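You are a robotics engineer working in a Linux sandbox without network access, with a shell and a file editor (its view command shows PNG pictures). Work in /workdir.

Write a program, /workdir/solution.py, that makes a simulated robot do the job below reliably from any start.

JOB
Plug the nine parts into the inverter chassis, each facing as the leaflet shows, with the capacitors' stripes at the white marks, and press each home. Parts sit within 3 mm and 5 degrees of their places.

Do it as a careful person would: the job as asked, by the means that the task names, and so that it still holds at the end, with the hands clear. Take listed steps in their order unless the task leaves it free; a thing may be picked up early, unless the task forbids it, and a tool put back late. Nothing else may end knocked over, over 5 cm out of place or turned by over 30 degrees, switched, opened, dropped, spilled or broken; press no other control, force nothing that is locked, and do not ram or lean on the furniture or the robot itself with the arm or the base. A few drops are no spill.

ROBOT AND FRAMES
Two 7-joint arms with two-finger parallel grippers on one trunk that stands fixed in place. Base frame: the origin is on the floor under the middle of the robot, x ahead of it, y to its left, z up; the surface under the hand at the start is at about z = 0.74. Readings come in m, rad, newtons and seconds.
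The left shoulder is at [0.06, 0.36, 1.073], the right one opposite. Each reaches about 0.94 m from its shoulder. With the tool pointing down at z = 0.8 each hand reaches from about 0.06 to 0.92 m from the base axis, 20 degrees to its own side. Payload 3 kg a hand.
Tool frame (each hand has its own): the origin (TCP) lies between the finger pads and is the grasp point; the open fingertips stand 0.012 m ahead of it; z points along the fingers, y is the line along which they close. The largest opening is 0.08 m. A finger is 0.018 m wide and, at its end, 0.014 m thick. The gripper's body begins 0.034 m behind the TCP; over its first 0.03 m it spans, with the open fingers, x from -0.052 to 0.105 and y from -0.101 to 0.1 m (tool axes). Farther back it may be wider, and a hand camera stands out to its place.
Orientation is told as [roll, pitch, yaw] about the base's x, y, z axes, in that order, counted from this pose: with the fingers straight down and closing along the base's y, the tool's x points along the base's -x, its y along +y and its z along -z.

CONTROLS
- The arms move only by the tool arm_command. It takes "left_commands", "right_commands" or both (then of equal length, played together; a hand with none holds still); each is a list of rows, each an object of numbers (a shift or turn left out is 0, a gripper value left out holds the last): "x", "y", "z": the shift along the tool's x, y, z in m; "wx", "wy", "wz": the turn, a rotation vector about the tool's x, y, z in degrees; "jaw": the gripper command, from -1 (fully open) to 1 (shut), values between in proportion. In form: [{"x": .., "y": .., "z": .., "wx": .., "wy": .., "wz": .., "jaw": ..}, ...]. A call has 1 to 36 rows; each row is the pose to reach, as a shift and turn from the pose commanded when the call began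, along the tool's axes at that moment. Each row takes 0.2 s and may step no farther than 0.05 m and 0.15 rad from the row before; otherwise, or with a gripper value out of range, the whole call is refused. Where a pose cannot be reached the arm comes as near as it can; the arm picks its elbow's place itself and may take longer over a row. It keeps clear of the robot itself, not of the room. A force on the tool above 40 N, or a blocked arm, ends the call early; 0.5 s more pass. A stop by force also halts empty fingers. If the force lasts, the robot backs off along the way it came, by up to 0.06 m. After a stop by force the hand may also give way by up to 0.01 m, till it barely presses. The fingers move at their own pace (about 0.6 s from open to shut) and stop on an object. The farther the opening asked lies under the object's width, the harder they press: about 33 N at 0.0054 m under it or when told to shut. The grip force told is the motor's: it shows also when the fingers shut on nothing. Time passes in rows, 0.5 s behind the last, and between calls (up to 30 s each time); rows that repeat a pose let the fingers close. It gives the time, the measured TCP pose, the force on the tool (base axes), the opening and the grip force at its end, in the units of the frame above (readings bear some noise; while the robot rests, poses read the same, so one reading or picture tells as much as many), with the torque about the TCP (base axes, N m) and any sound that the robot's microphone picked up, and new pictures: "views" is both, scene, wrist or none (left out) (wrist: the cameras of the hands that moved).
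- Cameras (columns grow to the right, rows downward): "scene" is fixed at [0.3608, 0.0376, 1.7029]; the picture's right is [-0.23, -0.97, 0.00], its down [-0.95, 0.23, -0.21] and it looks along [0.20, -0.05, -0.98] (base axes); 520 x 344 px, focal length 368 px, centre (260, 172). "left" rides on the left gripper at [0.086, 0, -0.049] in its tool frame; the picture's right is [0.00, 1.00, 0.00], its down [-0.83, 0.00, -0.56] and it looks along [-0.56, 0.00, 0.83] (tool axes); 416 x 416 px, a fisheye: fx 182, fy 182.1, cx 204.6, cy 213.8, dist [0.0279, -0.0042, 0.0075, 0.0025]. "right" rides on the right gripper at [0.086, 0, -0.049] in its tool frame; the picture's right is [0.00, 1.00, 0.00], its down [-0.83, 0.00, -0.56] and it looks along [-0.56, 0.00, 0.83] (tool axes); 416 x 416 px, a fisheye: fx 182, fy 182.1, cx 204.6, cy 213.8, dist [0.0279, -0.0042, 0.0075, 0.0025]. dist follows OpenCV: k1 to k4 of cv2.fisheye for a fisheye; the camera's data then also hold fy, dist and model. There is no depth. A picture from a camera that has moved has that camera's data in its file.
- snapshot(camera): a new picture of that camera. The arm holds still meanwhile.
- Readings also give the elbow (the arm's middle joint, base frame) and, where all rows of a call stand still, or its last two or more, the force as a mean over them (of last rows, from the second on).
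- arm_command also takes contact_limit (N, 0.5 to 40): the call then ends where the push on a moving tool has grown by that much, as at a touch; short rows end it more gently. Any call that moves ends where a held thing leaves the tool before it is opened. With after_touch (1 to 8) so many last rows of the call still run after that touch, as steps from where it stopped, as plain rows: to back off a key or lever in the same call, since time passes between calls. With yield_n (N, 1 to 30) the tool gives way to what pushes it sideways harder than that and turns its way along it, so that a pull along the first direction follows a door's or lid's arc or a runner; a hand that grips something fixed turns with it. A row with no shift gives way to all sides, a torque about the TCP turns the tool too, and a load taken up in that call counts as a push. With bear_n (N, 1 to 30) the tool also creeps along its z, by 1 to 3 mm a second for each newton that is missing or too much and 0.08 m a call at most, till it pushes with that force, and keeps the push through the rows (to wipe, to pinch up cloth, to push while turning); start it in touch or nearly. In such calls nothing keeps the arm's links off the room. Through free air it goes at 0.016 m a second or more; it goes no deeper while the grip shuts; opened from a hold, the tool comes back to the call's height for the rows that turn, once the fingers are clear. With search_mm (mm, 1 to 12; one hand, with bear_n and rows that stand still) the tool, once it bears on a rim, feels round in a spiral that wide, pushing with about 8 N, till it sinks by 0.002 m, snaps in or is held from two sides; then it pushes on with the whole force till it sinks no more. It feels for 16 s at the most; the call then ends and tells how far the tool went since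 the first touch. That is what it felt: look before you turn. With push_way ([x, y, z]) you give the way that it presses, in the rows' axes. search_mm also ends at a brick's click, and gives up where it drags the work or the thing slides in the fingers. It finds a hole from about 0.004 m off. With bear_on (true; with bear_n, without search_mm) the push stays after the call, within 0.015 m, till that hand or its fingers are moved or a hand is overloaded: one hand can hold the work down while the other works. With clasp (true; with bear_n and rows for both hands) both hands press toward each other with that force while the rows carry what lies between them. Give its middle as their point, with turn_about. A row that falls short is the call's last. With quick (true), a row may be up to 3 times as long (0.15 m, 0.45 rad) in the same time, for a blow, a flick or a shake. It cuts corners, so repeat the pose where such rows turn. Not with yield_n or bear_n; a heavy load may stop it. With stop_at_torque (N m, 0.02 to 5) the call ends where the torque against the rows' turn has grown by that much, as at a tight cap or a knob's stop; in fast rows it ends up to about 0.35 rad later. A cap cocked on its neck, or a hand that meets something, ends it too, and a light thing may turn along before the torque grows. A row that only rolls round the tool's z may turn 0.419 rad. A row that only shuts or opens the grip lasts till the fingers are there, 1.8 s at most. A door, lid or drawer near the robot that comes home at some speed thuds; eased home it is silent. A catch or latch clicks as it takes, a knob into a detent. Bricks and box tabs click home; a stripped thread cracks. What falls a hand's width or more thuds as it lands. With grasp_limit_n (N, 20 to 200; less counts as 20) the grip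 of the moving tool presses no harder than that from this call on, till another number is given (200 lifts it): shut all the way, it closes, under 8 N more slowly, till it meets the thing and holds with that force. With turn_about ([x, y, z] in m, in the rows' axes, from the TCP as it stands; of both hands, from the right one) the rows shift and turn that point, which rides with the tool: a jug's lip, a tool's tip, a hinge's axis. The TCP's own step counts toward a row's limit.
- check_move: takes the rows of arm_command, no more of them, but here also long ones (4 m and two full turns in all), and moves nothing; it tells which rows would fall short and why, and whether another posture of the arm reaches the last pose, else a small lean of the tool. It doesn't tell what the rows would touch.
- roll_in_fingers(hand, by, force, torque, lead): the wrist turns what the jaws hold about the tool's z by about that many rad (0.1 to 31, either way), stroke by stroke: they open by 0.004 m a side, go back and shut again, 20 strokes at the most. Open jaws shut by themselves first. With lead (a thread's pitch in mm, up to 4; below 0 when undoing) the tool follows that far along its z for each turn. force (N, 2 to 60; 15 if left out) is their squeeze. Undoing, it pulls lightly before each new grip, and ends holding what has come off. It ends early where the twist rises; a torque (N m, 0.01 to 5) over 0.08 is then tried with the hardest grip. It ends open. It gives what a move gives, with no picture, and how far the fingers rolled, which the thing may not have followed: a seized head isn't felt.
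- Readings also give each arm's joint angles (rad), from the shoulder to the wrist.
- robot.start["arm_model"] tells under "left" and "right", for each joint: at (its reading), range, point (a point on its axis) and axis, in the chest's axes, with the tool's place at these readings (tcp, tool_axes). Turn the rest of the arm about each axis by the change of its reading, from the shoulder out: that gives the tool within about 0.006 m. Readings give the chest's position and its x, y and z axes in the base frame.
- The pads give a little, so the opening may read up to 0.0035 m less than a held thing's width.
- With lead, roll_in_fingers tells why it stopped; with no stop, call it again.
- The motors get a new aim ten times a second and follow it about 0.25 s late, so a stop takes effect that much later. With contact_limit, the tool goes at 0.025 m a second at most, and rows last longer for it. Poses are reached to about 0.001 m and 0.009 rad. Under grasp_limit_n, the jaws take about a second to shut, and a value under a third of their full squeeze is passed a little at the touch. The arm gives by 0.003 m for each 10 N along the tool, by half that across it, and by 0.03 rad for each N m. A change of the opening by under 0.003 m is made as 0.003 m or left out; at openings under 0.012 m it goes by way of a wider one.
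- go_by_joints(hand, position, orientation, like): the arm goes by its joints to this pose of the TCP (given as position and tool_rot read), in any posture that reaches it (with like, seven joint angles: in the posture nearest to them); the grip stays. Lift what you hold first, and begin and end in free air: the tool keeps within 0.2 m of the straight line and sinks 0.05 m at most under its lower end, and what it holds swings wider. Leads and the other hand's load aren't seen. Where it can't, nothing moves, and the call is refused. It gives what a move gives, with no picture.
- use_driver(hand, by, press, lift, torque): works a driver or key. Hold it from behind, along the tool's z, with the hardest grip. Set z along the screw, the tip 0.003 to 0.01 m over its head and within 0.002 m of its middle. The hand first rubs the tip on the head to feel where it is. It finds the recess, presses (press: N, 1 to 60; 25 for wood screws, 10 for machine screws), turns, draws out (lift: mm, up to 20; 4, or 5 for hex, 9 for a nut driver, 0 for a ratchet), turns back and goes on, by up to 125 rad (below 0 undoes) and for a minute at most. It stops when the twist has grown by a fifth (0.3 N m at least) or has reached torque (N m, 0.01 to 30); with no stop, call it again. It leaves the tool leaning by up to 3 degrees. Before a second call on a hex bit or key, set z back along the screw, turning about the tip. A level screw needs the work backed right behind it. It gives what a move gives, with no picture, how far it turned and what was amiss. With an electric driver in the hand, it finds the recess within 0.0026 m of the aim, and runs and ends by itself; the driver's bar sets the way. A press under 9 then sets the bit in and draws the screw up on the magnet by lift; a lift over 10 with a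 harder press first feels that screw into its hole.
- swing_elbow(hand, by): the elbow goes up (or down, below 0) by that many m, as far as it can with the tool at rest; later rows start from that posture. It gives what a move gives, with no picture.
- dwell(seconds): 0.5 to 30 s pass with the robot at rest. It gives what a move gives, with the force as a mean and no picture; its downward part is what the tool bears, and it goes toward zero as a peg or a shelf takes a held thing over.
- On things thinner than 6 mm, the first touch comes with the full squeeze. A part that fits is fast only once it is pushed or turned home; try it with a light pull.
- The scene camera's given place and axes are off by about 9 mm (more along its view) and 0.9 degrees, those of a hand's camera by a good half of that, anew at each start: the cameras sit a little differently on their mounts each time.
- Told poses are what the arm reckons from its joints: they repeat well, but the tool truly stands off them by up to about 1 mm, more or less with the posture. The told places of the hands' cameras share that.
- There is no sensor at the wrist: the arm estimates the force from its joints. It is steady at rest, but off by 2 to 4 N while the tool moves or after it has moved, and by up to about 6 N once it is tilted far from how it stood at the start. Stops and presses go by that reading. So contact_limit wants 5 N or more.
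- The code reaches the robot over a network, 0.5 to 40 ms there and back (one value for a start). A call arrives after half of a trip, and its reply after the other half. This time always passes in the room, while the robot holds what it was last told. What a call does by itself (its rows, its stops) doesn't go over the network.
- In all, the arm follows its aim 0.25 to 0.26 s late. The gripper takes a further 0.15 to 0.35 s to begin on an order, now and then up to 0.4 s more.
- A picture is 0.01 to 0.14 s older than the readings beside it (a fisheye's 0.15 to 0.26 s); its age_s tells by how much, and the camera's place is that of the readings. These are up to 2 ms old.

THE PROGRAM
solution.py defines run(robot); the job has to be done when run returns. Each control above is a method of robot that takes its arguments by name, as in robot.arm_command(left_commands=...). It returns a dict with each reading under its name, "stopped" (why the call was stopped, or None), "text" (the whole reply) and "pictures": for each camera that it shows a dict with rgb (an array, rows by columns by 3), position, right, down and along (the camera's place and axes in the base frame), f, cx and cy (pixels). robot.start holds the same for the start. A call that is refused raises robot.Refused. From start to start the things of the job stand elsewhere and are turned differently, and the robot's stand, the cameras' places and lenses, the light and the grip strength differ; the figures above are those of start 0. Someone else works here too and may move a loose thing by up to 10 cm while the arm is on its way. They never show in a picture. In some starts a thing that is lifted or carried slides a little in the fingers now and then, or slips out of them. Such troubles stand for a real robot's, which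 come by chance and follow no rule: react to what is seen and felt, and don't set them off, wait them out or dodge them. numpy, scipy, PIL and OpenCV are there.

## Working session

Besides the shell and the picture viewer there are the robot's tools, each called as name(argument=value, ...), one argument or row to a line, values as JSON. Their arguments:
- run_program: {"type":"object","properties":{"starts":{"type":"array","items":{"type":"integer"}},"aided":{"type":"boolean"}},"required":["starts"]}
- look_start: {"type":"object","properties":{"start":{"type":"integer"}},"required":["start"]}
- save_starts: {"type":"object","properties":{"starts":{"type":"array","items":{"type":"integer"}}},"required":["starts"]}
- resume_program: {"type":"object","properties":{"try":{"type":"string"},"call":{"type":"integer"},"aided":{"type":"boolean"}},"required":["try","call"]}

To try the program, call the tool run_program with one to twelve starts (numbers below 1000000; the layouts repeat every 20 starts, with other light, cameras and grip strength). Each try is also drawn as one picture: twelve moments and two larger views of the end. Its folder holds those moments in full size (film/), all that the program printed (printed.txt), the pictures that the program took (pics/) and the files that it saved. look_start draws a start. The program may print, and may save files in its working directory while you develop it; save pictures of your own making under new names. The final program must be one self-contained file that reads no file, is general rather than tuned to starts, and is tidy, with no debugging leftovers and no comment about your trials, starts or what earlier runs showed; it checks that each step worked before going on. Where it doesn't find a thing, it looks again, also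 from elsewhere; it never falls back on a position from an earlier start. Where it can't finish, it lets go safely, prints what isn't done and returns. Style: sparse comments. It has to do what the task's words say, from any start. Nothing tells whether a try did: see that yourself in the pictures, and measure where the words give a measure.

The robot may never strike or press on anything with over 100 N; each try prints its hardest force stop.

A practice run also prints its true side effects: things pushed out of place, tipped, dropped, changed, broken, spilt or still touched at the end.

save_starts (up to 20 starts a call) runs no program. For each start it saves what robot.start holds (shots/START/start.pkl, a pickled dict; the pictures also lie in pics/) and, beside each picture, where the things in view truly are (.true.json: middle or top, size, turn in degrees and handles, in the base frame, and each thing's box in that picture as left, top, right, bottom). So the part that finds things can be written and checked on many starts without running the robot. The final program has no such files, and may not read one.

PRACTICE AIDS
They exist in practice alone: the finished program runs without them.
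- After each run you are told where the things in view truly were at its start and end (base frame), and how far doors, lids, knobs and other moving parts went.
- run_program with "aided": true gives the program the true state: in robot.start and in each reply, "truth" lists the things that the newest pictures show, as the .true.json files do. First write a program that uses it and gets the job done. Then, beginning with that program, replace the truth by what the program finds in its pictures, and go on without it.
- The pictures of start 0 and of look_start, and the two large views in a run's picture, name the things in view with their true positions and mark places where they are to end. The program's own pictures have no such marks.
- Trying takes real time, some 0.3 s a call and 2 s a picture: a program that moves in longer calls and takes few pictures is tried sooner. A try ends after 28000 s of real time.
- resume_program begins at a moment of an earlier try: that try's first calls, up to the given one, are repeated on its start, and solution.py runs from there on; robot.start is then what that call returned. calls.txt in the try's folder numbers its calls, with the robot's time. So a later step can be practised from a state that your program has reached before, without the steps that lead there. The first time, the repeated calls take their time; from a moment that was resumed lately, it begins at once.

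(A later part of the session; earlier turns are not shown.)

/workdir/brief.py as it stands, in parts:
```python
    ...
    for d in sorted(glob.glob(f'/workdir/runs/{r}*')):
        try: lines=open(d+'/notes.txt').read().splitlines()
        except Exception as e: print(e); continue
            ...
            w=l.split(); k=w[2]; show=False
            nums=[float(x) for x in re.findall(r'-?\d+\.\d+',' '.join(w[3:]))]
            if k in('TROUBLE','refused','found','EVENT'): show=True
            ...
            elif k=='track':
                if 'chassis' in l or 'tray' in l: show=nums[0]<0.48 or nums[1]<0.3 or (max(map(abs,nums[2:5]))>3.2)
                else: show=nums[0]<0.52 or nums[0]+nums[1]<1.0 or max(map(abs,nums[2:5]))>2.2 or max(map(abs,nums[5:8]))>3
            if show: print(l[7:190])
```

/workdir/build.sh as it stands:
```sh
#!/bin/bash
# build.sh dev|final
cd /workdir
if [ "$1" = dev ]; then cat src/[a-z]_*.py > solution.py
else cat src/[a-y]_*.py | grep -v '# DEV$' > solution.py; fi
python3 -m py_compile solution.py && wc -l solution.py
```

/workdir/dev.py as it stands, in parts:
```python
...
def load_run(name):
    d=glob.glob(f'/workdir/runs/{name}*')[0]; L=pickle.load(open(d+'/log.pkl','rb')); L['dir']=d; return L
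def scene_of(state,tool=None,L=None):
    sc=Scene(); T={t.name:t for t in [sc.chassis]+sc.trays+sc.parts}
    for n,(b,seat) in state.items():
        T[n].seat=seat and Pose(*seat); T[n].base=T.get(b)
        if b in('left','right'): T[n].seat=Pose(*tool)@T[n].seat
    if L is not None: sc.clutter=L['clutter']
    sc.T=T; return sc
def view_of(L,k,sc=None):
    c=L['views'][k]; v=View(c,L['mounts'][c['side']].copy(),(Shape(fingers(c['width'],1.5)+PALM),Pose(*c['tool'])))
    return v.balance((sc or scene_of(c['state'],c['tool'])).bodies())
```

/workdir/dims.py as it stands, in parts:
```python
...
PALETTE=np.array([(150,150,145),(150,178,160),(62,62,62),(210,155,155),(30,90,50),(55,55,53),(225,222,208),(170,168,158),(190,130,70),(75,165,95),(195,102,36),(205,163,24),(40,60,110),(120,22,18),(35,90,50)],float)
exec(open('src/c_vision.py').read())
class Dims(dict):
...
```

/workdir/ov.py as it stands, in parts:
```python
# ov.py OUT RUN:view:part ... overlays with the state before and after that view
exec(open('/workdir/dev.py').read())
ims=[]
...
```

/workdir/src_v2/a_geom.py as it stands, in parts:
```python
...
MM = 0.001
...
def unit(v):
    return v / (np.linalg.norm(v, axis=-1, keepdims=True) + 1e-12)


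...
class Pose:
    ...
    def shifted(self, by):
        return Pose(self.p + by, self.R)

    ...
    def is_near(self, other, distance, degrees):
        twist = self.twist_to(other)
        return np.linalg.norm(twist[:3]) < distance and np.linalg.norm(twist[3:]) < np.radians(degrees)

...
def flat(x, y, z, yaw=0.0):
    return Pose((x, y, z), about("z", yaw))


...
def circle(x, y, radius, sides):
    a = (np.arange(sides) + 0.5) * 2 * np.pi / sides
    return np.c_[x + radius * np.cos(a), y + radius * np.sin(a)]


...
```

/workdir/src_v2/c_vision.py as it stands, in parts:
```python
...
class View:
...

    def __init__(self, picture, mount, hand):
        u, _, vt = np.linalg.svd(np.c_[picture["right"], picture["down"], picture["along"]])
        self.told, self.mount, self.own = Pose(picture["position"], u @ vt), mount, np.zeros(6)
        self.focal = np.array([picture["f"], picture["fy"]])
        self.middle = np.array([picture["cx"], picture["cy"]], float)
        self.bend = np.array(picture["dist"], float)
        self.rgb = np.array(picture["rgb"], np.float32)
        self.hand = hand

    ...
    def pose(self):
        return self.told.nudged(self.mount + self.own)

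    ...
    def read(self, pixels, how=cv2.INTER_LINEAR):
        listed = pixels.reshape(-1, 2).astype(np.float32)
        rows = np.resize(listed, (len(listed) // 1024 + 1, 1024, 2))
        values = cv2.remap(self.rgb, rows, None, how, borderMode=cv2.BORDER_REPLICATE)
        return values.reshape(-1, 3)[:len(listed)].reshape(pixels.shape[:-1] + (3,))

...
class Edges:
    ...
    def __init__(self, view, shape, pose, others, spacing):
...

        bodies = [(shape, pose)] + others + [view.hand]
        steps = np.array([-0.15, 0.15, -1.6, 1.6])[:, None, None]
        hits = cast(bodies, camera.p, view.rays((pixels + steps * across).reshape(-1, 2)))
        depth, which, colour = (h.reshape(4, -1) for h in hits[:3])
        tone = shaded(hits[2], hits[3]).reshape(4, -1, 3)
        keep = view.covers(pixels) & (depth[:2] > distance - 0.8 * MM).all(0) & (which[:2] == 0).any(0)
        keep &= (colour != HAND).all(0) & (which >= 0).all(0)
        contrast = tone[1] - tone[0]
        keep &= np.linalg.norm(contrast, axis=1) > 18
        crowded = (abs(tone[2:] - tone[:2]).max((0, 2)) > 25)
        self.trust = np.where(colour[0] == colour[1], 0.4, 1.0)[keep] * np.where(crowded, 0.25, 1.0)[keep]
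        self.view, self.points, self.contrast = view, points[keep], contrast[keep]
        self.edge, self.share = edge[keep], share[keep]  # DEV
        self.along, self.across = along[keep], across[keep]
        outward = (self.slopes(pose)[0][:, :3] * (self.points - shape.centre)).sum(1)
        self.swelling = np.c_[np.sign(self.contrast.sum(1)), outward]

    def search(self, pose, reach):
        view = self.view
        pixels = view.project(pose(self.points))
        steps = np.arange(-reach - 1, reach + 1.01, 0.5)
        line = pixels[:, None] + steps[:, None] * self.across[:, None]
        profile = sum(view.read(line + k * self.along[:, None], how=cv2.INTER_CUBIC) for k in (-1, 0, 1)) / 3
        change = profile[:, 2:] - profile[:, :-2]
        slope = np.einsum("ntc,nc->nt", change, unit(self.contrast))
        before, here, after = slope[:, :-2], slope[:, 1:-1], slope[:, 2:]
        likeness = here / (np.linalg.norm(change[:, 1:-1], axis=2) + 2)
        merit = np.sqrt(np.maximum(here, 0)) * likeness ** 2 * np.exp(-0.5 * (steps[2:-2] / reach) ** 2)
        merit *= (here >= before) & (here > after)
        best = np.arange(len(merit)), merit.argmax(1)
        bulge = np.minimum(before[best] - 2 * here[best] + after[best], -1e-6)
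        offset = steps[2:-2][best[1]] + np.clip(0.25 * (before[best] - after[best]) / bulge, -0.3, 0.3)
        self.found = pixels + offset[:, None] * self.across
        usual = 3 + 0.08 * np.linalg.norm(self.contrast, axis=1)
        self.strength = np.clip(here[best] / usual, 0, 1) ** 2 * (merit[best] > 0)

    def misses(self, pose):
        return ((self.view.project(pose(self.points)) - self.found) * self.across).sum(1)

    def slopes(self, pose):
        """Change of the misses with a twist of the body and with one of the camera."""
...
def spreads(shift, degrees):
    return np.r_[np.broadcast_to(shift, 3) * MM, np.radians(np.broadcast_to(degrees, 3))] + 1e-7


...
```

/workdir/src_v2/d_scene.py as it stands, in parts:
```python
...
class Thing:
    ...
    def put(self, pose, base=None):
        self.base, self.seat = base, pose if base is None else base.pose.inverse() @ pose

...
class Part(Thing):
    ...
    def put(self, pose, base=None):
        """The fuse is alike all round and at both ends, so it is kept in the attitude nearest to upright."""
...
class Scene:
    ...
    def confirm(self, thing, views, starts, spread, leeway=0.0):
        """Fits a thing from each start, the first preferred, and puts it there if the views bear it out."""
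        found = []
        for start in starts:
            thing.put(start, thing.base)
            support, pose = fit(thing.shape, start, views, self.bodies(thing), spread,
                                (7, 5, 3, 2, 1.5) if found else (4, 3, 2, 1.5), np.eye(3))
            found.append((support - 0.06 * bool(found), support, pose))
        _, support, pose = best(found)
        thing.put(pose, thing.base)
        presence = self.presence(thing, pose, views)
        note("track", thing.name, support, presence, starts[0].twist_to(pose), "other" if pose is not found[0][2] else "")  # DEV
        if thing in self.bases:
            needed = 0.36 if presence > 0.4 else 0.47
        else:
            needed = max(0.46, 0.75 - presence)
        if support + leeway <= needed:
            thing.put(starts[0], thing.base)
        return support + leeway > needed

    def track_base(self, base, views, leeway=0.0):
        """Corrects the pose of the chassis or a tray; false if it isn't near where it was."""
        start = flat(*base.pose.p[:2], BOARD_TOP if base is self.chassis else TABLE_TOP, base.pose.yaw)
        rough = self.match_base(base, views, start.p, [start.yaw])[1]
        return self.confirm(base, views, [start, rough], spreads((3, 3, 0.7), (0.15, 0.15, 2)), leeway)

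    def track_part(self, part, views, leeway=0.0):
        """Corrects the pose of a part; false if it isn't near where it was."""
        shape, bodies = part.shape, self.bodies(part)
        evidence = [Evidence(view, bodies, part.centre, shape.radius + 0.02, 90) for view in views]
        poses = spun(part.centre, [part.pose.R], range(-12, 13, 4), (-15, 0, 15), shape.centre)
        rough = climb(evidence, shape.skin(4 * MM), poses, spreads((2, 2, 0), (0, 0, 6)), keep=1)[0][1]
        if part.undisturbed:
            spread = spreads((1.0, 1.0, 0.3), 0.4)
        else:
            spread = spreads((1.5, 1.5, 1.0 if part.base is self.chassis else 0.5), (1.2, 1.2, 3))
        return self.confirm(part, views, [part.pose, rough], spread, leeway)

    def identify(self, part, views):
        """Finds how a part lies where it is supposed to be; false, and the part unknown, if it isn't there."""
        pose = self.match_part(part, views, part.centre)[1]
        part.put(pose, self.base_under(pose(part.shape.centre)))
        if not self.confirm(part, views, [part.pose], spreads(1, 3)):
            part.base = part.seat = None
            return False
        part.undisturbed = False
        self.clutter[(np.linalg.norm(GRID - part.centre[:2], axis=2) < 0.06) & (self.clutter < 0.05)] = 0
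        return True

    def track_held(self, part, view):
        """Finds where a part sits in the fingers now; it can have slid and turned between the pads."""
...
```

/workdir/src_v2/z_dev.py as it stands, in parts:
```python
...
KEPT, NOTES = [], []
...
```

View /workdir/v/a.png

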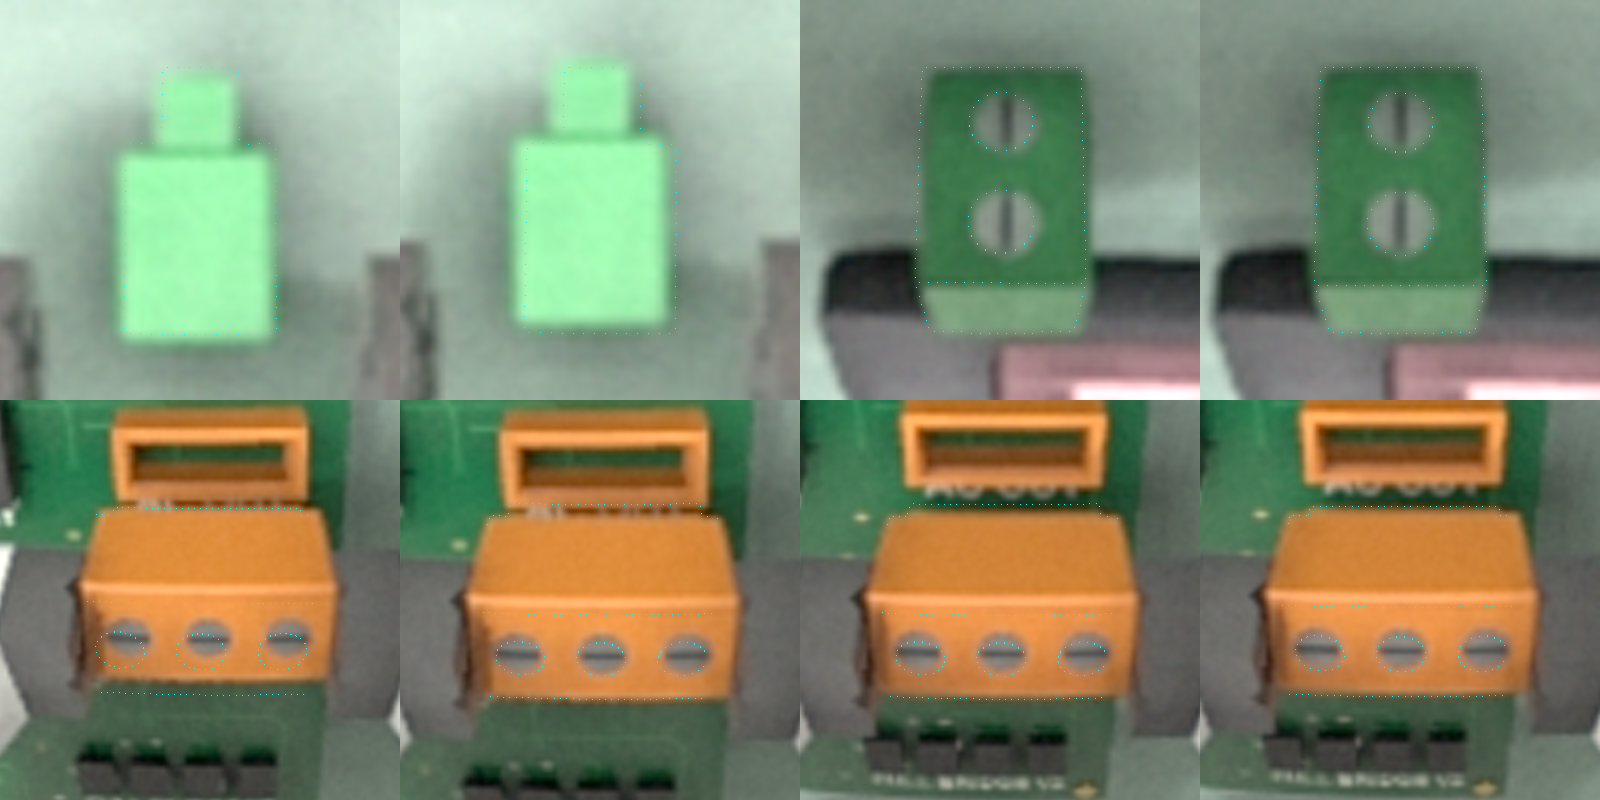

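```bash
cd /workdir && cat > t10.py <<'E'
exec(open('/workdir/dev.py').read())
import re
rng=np.random.default_rng(0); B=[];P=[];Hd=[]
def nums(): return [float(x) for x in re.findall(r'-?\d+\.\d+',NOTES[-1][8:])][:2]
DS=(0,4,8,15,40)
for r in sys.argv[1:]:
    L=load_run(r); lines=open(L['dir']+'/notes.txt').read().splitlines()
    for i,l in enumerate(lines[:-1]):
        w=l.split(); k=int(w[1][1:])
        nxt=[x.split()[2] for x in lines[i+1:i+5] if x.split()[2]!='miss']
        if w[2]=='track' and nxt[:1] in(['grip'],['TROUBLE']) and 'chassis' not in l and 'tray' not in l or w[2]=='held':
            c=L['views'][k]; sc=scene_of(c['state'],c['tool']); v=view_of(L,k,sc)
            name=[n for n in sc.T if n in l][0]; p=sc.T[name]
            base=sc.chassis if w[2]=='held' else p.base
            def trial(t,f,out):
                p0=t.pose; row=[]
                for d in DS:
                    a=rng.random()*6.28; t.put(p0.shifted(d*MM*np.array([np.cos(a),np.sin(a),0]))@flat(0,0,0,rng.normal()*d*.2),t.base)
                    ok=f()
                    if d==0: ref=t.pose
                    row.append((ok,*nums(),np.linalg.norm(t.pose.p-ref.p)*1000))
                t.put(ref,t.base); out.append((t.name,row))
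            if base is not None: trial(base,lambda:sc.track_base(base,[v]),B)
            if w[2]=='track':
                p.undisturbed=p.base is p.holder and p.nest.is_near(p.seat,3*MM,8)
                trial(p,lambda:sc.track_part(p,[v]),P)
            else:
                p.base=type('A',(Arm,),{'pose':Pose(*c['tool']),'__init__':lambda s:None})(); p.seat=Pose(*c['state'][name][1]); sc.track_held(p,v); Hd.append(NOTES[-1][15:])
for X in(B,P):
    R=np.array([r for n,r in X],float); o=np.argsort(R[:,0,1]+R[:,0,2])[:5]; print('right: fails',int((R[:,0,0]==0).sum()),'of',len(R),[(X[i][0][-9:],*np.round(R[i,0,1:3],2).tolist()) for i in o],'min support',np.round(np.sort(R[:,0,1])[:6],2),'mean',R[:,0,1].mean().round(3))
    for j,d in enumerate(DS[1:]):
        r=R[:,j+1]; bad=np.flatnonzero((r[:,0]>0)&(r[:,3]>2.2)); print(' ',d,'rejected',int((r[:,0]==0).sum()),'wrongly accepted',len(bad),[(X[i][0][-7:],*np.round(r[i,1:],2).tolist()) for i in bad[:6]])
A=np.array([[float(x) for x in re.findall(r'-?\d+\.\d+',h)][:7] for h in Hd]); print('held',len(A),'support',A[:,0].mean().round(3),'rms',np.sqrt((A[:,1:]**2).mean(0)).round(2))
for h,a in zip(Hd,A):
    if abs(a[1:4]).max()>1.5 or abs(a[4:]).max()>2.5 or a[0]<.55: print(h)
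E
export OMP_NUM_THREADS=1
python3 t10.py 014_start41 014_start43 > o1.txt 2>&1 &
python3 t10.py 011_start31 011_start24 > o2.txt 2>&1; wait; cat o1.txt o2.txt
python3 - <<'E'
p='src/c_vision.py'; s=open(p).read()
s=s.replace('''        contrast = tone[1] - tone[0]
        keep &= np.linalg.norm(contrast, axis=1) > 18
''','''        keep &= np.linalg.norm(tone[1] - tone[0], axis=1) > 18
        uneven = np.where(np.linalg.norm(unit(tone[1]) - unit(tone[0]), axis=1) > 0.12, 1.4, 1)[:, None]
        contrasts = np.stack([tone[1] * k - tone[0] / k for k in (1, uneven, 1 / uneven)], axis=1)
''')
s=s.replace("self.view, self.points, self.contrast = view, points[keep], contrast[keep]","self.view, self.points, self.contrasts = view, points[keep], contrasts[keep]")
s=s.replace('''        outward = (self.slopes(pose)[0][:, :3] * (self.points - shape.centre)).sum(1)
        self.swelling = np.c_[np.sign(self.contrast.sum(1)), outward]
''','''        self.outward = (self.slopes(pose)[0][:, :3] * (self.points - shape.centre)).sum(1)
''')
a=s.index("        slope = np.einsum(\"ntc,nc->nt\""); b=s.index("    def misses(")
s=s[:a]+'''        slope = unit(self.contrasts) @ change.transpose(0, 2, 1)
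        before, here, after = slope[..., :-2], slope[..., 1:-1], slope[..., 2:]
        likeness = here / (np.linalg.norm(change[:, None, 1:-1], axis=3) + 2)
        merit = np.sqrt(np.maximum(here, 0)) * likeness ** 2 * np.exp(-0.5 * (steps[2:-2] / reach) ** 2)
        merit *= ((here >= before) & (here > after)) * np.array([[1], [0.7], [0.7]])
        peak = (np.arange(len(merit)),) + np.unravel_index(merit.reshape(len(merit), -1).argmax(1), merit.shape[1:])
        bulge = np.minimum(before[peak] - 2 * here[peak] + after[peak], -1e-6)
        offset = steps[2:-2][peak[2]] + np.clip(0.25 * (before[peak] - after[peak]) / bulge, -0.3, 0.3)
        self.found = pixels + offset[:, None] * self.across
        contrast = self.contrasts[peak[:2]]
        self.strength = np.clip(here[peak] / (3 + 0.08 * np.linalg.norm(contrast, axis=1)), 0, 1) ** 2 * (merit[peak] > 0)
        self.swelling = np.c_[np.sign(contrast.sum(1)), self.outward]

'''+s[b:]
s=s.replace('''    def search(self, pose, reach):
''','''    def search(self, pose, reach):
        """Finds each edge across its line; where the hues differ, either side may be in sun or in shade."""
''')
open(p,'w').write(s)
E
echo ------ after
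python3 t10.py 014_start41 014_start43 > o1.txt 2>&1 &
python3 t10.py 011_start31 011_start24 > o2.txt 2>&1; wait; cat o1.txt o2.txt
```

```text
right: fails 1 of 37 [('chassis', 0.0, 0.0), ('chassis', 0.77, 0.03), ('chassis', 0.59, 0.57), ('chassis', 0.69, 0.58), ('chassis', 0.68, 0.62)] min support [0.   0.5  0.51 0.57 0.57 0.57] mean 0.67
  4 rejected 2 wrongly accepted 1 [('le tray', 0.52, 1.0, 3.81)]
  8 rejected 1 wrongly accepted 2 [('or tray', 0.37, 1.0, 7.0), ('le tray', 0.57, 1.0, 5.37)]
  15 rejected 2 wrongly accepted 0 []
  40 rejected 3 wrongly accepted 1 [('le tray', 0.42, 0.99, 3.42)]
right: fails 1 of 21 [('iver card', 0.61, 0.35), ('iver card', 0.75, 0.42), ('iver card', 0.77, 0.5), ('nal block', 0.35, 0.97), ('iver card', 0.7, 0.64)] min support [0.35 0.59 0.61 0.65 0.67 0.68] mean 0.723
  4 rejected 4 wrongly accepted 1 [('l block', 0.88, 0.74, 3.17)]
  8 rejected 5 wrongly accepted 1 [('l block', 0.75, 0.77, 4.03)]
  15 rejected 3 wrongly accepted 1 [('l block', 0.87, 0.73, 2.62)]
  40 rejected 21 wrongly accepted 0 []
held 21 support 0.716 rms [1.07 0.34 1.08 0.18 1.51 0.37]
 green terminal block 0.52 [0.1 0.0 0.5 | -0.00 0.26 -0.03] 0.52 [0.1 0.0 0.5 | -0.00 0.26 -0.03] [0.52, 0.47, 0.36, 0.36, 0.3, 0.39]
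 orange terminal block 0.60 [-4.3 0.6 4.3 | 0.23 4.85 -0.01] 0.56 [0.3 0.3 1.3 | 0.22 0.08 -0.06] [0.56, 0.51, 0.55, 0.09, 0.54, 0.6]
 orange terminal block 0.70 [0.6 0.1 0.3 | -0.01 -3.17 0.07] 0.70 [0.6 0.1 0.3 | -0.01 -3.17 0.07] [0.7, 0.61, 0.31, 0.31, 0.62, 0.32]
right: fails 0 of 43 [('chassis', 0.59, 0.13), ('chassis', 0.6, 0.51), ('chassis', 0.57, 0.57), ('chassis', 0.56, 0.75), ('chassis', 0.59, 0.76)] min support [0.53 0.53 0.54 0.56 0.57 0.57] mean 0.701
  4 rejected 0 wrongly accepted 1 [('le tray', 0.48, 1.0, 4.06)]
  8 rejected 0 wrongly accepted 0 []
  15 rejected 0 wrongly accepted 0 []
  40 rejected 0 wrongly accepted 0 []
right: fails 0 of 23 [('iver card', 0.52, 0.25), ('iver card', 0.57, 0.26), ('iver card', 0.56, 0.3), ('iver card', 0.6, 0.29), ('iver card', 0.56, 0.34)] min support [0.52 0.53 0.55 0.56 0.56 0.57] mean 0.667
  4 rejected 2 wrongly accepted 0 []
  8 rejected 6 wrongly accepted 0 []
  15 rejected 4 wrongly accepted 0 []
  40 rejected 23 wrongly accepted 0 []
held 23 support 0.664 rms [0.41 0.48 0.52 0.32 0.9  2.06]
 fuse 0.54 [-0.2 0.5 0.4 | 0.00 -0.94 -0.03] 0.54 [-0.2 0.5 0.4 | 0.00 -0.94 -0.03] [0.54, 0.47, 0.03, 0.16, 0.17, 0.07]
 first driver card 0.54 [0.4 -0.1 -0.8 | -0.43 -0.89 0.17] 0.54 [0.4 -0.1 -0.8 | -0.43 -0.89 0.17] [0.54, 0.45, 0.28, 0.25, 0.25, 0.31]
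 first driver card 0.53 [-0.6 0.2 0.7 | -0.08 1.54 -0.09] 0.53 [-0.6 0.2 0.7 | -0.08 1.54 -0.09] [0.53, 0.48, 0.24, 0.26, 0.15, 0.29]
 second driver card 0.46 [0.4 0.3 -0.6 | 0.03 -0.67 -0.25] 0.46 [0.4 0.3 -0.6 | 0.03 -0.67 -0.25] [0.46, 0.38, 0.19, 0.17, 0.25, 0.38]
 second driver card 0.43 [-0.0 -0.0 -0.1 | -0.13 0.00 -0.10] 0.43 [-0.0 -0.0 -0.1 | -0.13 0.00 -0.10] [0.43, 0.36, 0.17, 0.16, 0.16, 0.36]
 first capacitor 0.71 [0.0 0.7 -0.7 | 0.58 -0.53 5.15] 0.71 [0.0 0.7 -0.7 | 0.58 -0.53 5.15] [0.71, 0.62, 0.21, 0.26, 0.37, 0.43]
 first capacitor 0.69 [0.4 0.3 -0.2 | 0.48 -0.68 4.94] 0.69 [0.4 0.3 -0.2 | 0.48 -0.68 4.94] [0.69, 0.63, 0.24, 0.25, 0.35, 0.2]
 first capacitor 0.71 [0.6 0.9 -0.4 | 0.67 -1.14 5.03] 0.71 [0.6 0.9 -0.4 | 0.67 -1.14 5.03] [0.71, 0.63, 0.2, 0.23, 0.63, 0.39]
 first capacitor 0.70 [0.3 0.2 -0.0 | 0.52 -0.26 4.57] 0.70 [0.3 0.2 -0.0 | 0.52 -0.26 4.57] [0.7, 0.62, 0.22, 0.26, 0.61, 0.41]
------ after
right: fails 1 of 37 [('chassis', 0.0, 0.0), ('chassis', 0.78, 0.03), ('chassis', 0.65, 0.58), ('chassis', 0.71, 0.59), ('chassis', 0.71, 0.62)] min support [0.   0.56 0.61 0.61 0.65 0.65] mean 0.722
  4 rejected 1 wrongly accepted 2 [('le tray', 0.59, 1.0, 3.99), ('or tray', 0.4, 0.99, 5.14)]
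  8 rejected 1 wrongly accepted 1 [('or tray', 0.43, 1.0, 7.01)]
  15 rejected 1 wrongly accepted 2 [('chassis', 0.4, 0.94, 3.08), ('or tray', 0.41, 0.97, 14.18)]
  40 rejected 3 wrongly accepted 1 [('le tray', 0.48, 1.0, 2.85)]
right: fails 0 of 21 [('iver card', 0.69, 0.35), ('iver card', 0.79, 0.41), ('iver card', 0.83, 0.5), ('iver card', 0.71, 0.64), ('fuse', 0.79, 0.76)] min support [0.69 0.71 0.71 0.73 0.79 0.79] mean 0.818
  4 rejected 0 wrongly accepted 2 [('fuse', 0.49, 0.85, 11.3), ('l block', 0.49, 0.93, 2.6)]
  8 rejected 1 wrongly accepted 3 [('fuse', 0.52, 0.85, 10.99), ('fuse', 0.53, 0.83, 11.34), ('l block', 0.86, 0.79, 3.73)]
  15 rejected 1 wrongly accepted 1 [('l block', 0.87, 0.74, 2.97)]
  40 rejected 20 wrongly accepted 1 [('relay', 0.48, 0.96, 3.66)]
held 21 support 0.79 rms [0.7  0.38 0.6  0.2  1.68 0.42]
 orange terminal block 0.86 [2.4 0.2 0.3 | 0.07 -6.55 0.10] 0.86 [2.4 0.2 0.3 | 0.07 -6.55 0.10] [0.86, 0.8, 0.32, 0.36, 0.81, 0.34]
right: fails 0 of 43 [('chassis', 0.64, 0.14), ('chassis', 0.61, 0.51), ('chassis', 0.57, 0.57), ('chassis', 0.63, 0.75), ('chassis', 0.61, 0.77)] min support [0.57 0.61 0.61 0.61 0.63 0.64] mean 0.75
  4 rejected 0 wrongly accepted 0 []
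  8 rejected 0 wrongly accepted 0 []
  15 rejected 0 wrongly accepted 0 []
  40 rejected 0 wrongly accepted 0 []
right: fails 0 of 23 [('iver card', 0.64, 0.25), ('iver card', 0.68, 0.25), ('iver card', 0.68, 0.27), ('iver card', 0.67, 0.31), ('iver card', 0.63, 0.4)] min support [0.58 0.63 0.64 0.64 0.66 0.67] mean 0.759
  4 rejected 2 wrongly accepted 0 []
  8 rejected 2 wrongly accepted 2 [('fuse', 0.55, 0.94, 11.42), ('fuse', 0.55, 0.86, 11.52)]
  15 rejected 3 wrongly accepted 1 [('fuse', 0.55, 0.94, 11.4)]
  40 rejected 23 wrongly accepted 0 []
held 23 support 0.743 rms [0.4  0.52 0.52 0.34 0.91 2.16]
 fuse 0.54 [-0.2 0.5 0.4 | 0.00 -0.93 -0.03] 0.54 [-0.2 0.5 0.4 | 0.00 -0.93 -0.03] [0.54, 0.47, 0.05, 0.17, 0.15, 0.07]
 first capacitor 0.76 [-0.0 0.6 -0.6 | 0.64 -0.48 5.38] 0.76 [-0.0 0.6 -0.6 | 0.64 -0.48 5.38] [0.76, 0.67, 0.23, 0.26, 0.44, 0.43]
 first capacitor 0.77 [0.4 0.1 -0.1 | 0.62 -0.52 5.36] 0.77 [0.4 0.1 -0.1 | 0.62 -0.52 5.36] [0.77, 0.69, 0.25, 0.23, 0.42, 0.23]
 first capacitor 0.76 [0.6 0.8 -0.4 | 0.74 -1.08 5.20] 0.76 [0.6 0.8 -0.4 | 0.74 -1.08 5.20] [0.76, 0.68, 0.23, 0.25, 0.68, 0.48]
 first capacitor 0.77 [0.2 0.2 0.0 | 0.60 0.02 4.71] 0.77 [0.2 0.2 0.0 | 0.60 0.02 4.71] [0.77, 0.69, 0.23, 0.27, 0.69, 0.41]
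```

```bash
cd /workdir && python3 - <<'E'
p='src/d_scene.py'; s=open(p).read()
s=s.replace("needed = 0.36 if presence > 0.4 else 0.47","needed = 0.45 if presence > 0.4 else 0.52")
s=s.replace("needed = max(0.46, 0.75 - presence)","needed = max(0.56, 0.8 - presence)")
s=s.replace("        return self.confirm(part, views, [part.pose, rough], spread, leeway)","        beside = [part.pose.shifted(np.r_[way, 0]) for way in circle(0, 0, 5 * MM, 4)]\n        return self.confirm(part, views, [part.pose, rough] + beside, spread, leeway)")
s=s.replace("[part.pose], spreads(1, 3)):","[part.pose], spreads(1, 3), 0.06):")
open(p,'w').write(s)
E
export OMP_NUM_THREADS=1
python3 t10.py 014_start41 014_start43 > o1.txt 2>&1 &
python3 t10.py 011_start31 011_start24 > o2.txt 2>&1; wait; grep -v "^ [a-z]" o1.txt o2.txt | cut -c1-250; sed -i 's/nums\[0\]<0.48 or nums\[1\]<0.3/nums[0]<0.54 or nums[1]<0.3/; s/show=nums\[0\]<0.52 or/show=nums[0]<0.6 or/' brief.py; ./build.sh dev
```

```text
o1.txt:right: fails 1 of 37 [('chassis', 0.0, 0.0), ('chassis', 0.78, 0.03), ('chassis', 0.65, 0.58), ('chassis', 0.71, 0.59), ('chassis', 0.71, 0.62)] min support [0.   0.56 0.61 0.61 0.65 0.65] mean 0.722
o1.txt:  4 rejected 2 wrongly accepted 1 [('le tray', 0.59, 1.0, 3.99)]
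o1.txt:  8 rejected 2 wrongly accepted 0 []
o1.txt:  15 rejected 3 wrongly accepted 0 []
o1.txt:  40 rejected 4 wrongly accepted 1 [('le tray', 0.48, 1.0, 2.85)]
o1.txt:right: fails 0 of 21 [('iver card', 0.69, 0.35), ('iver card', 0.79, 0.41), ('iver card', 0.83, 0.5), ('iver card', 0.71, 0.64), ('fuse', 0.79, 0.76)] min support [0.69 0.71 0.71 0.73 0.79 0.79] mean 0.818
o1.txt:  4 rejected 0 wrongly accepted 0 []
o1.txt:  8 rejected 0 wrongly accepted 1 [('l block', 0.86, 0.79, 3.73)]
o1.txt:  15 rejected 1 wrongly accepted 1 [('l block', 0.87, 0.74, 2.97)]
o1.txt:  40 rejected 21 wrongly accepted 0 []
o1.txt:held 21 support 0.79 rms [0.7  0.38 0.6  0.2  1.68 0.42]
o2.txt:right: fails 0 of 43 [('chassis', 0.64, 0.14), ('chassis', 0.61, 0.51), ('chassis', 0.57, 0.57), ('chassis', 0.63, 0.75), ('chassis', 0.61, 0.77)] min support [0.57 0.61 0.61 0.61 0.63 0.64] mean 0.75
o2.txt:  4 rejected 0 wrongly accepted 0 []
o2.txt:  8 rejected 0 wrongly accepted 0 []
o2.txt:  15 rejected 0 wrongly accepted 0 []
o2.txt:  40 rejected 0 wrongly accepted 0 []
o2.txt:right: fails 0 of 23 [('iver card', 0.64, 0.25), ('iver card', 0.68, 0.25), ('iver card', 0.68, 0.27), ('iver card', 0.67, 0.31), ('iver card', 0.63, 0.4)] min support [0.58 0.63 0.64 0.64 0.66 0.67] mean 0.759
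o2.txt:  4 rejected 0 wrongly accepted 0 []
o2.txt:  8 rejected 3 wrongly accepted 0 []
o2.txt:  15 rejected 4 wrongly accepted 0 []
o2.txt:  40 rejected 23 wrongly accepted 0 []
o2.txt:held 23 support 0.743 rms [0.4  0.52 0.52 0.34 0.91 2.16]
1728 solution.py
```

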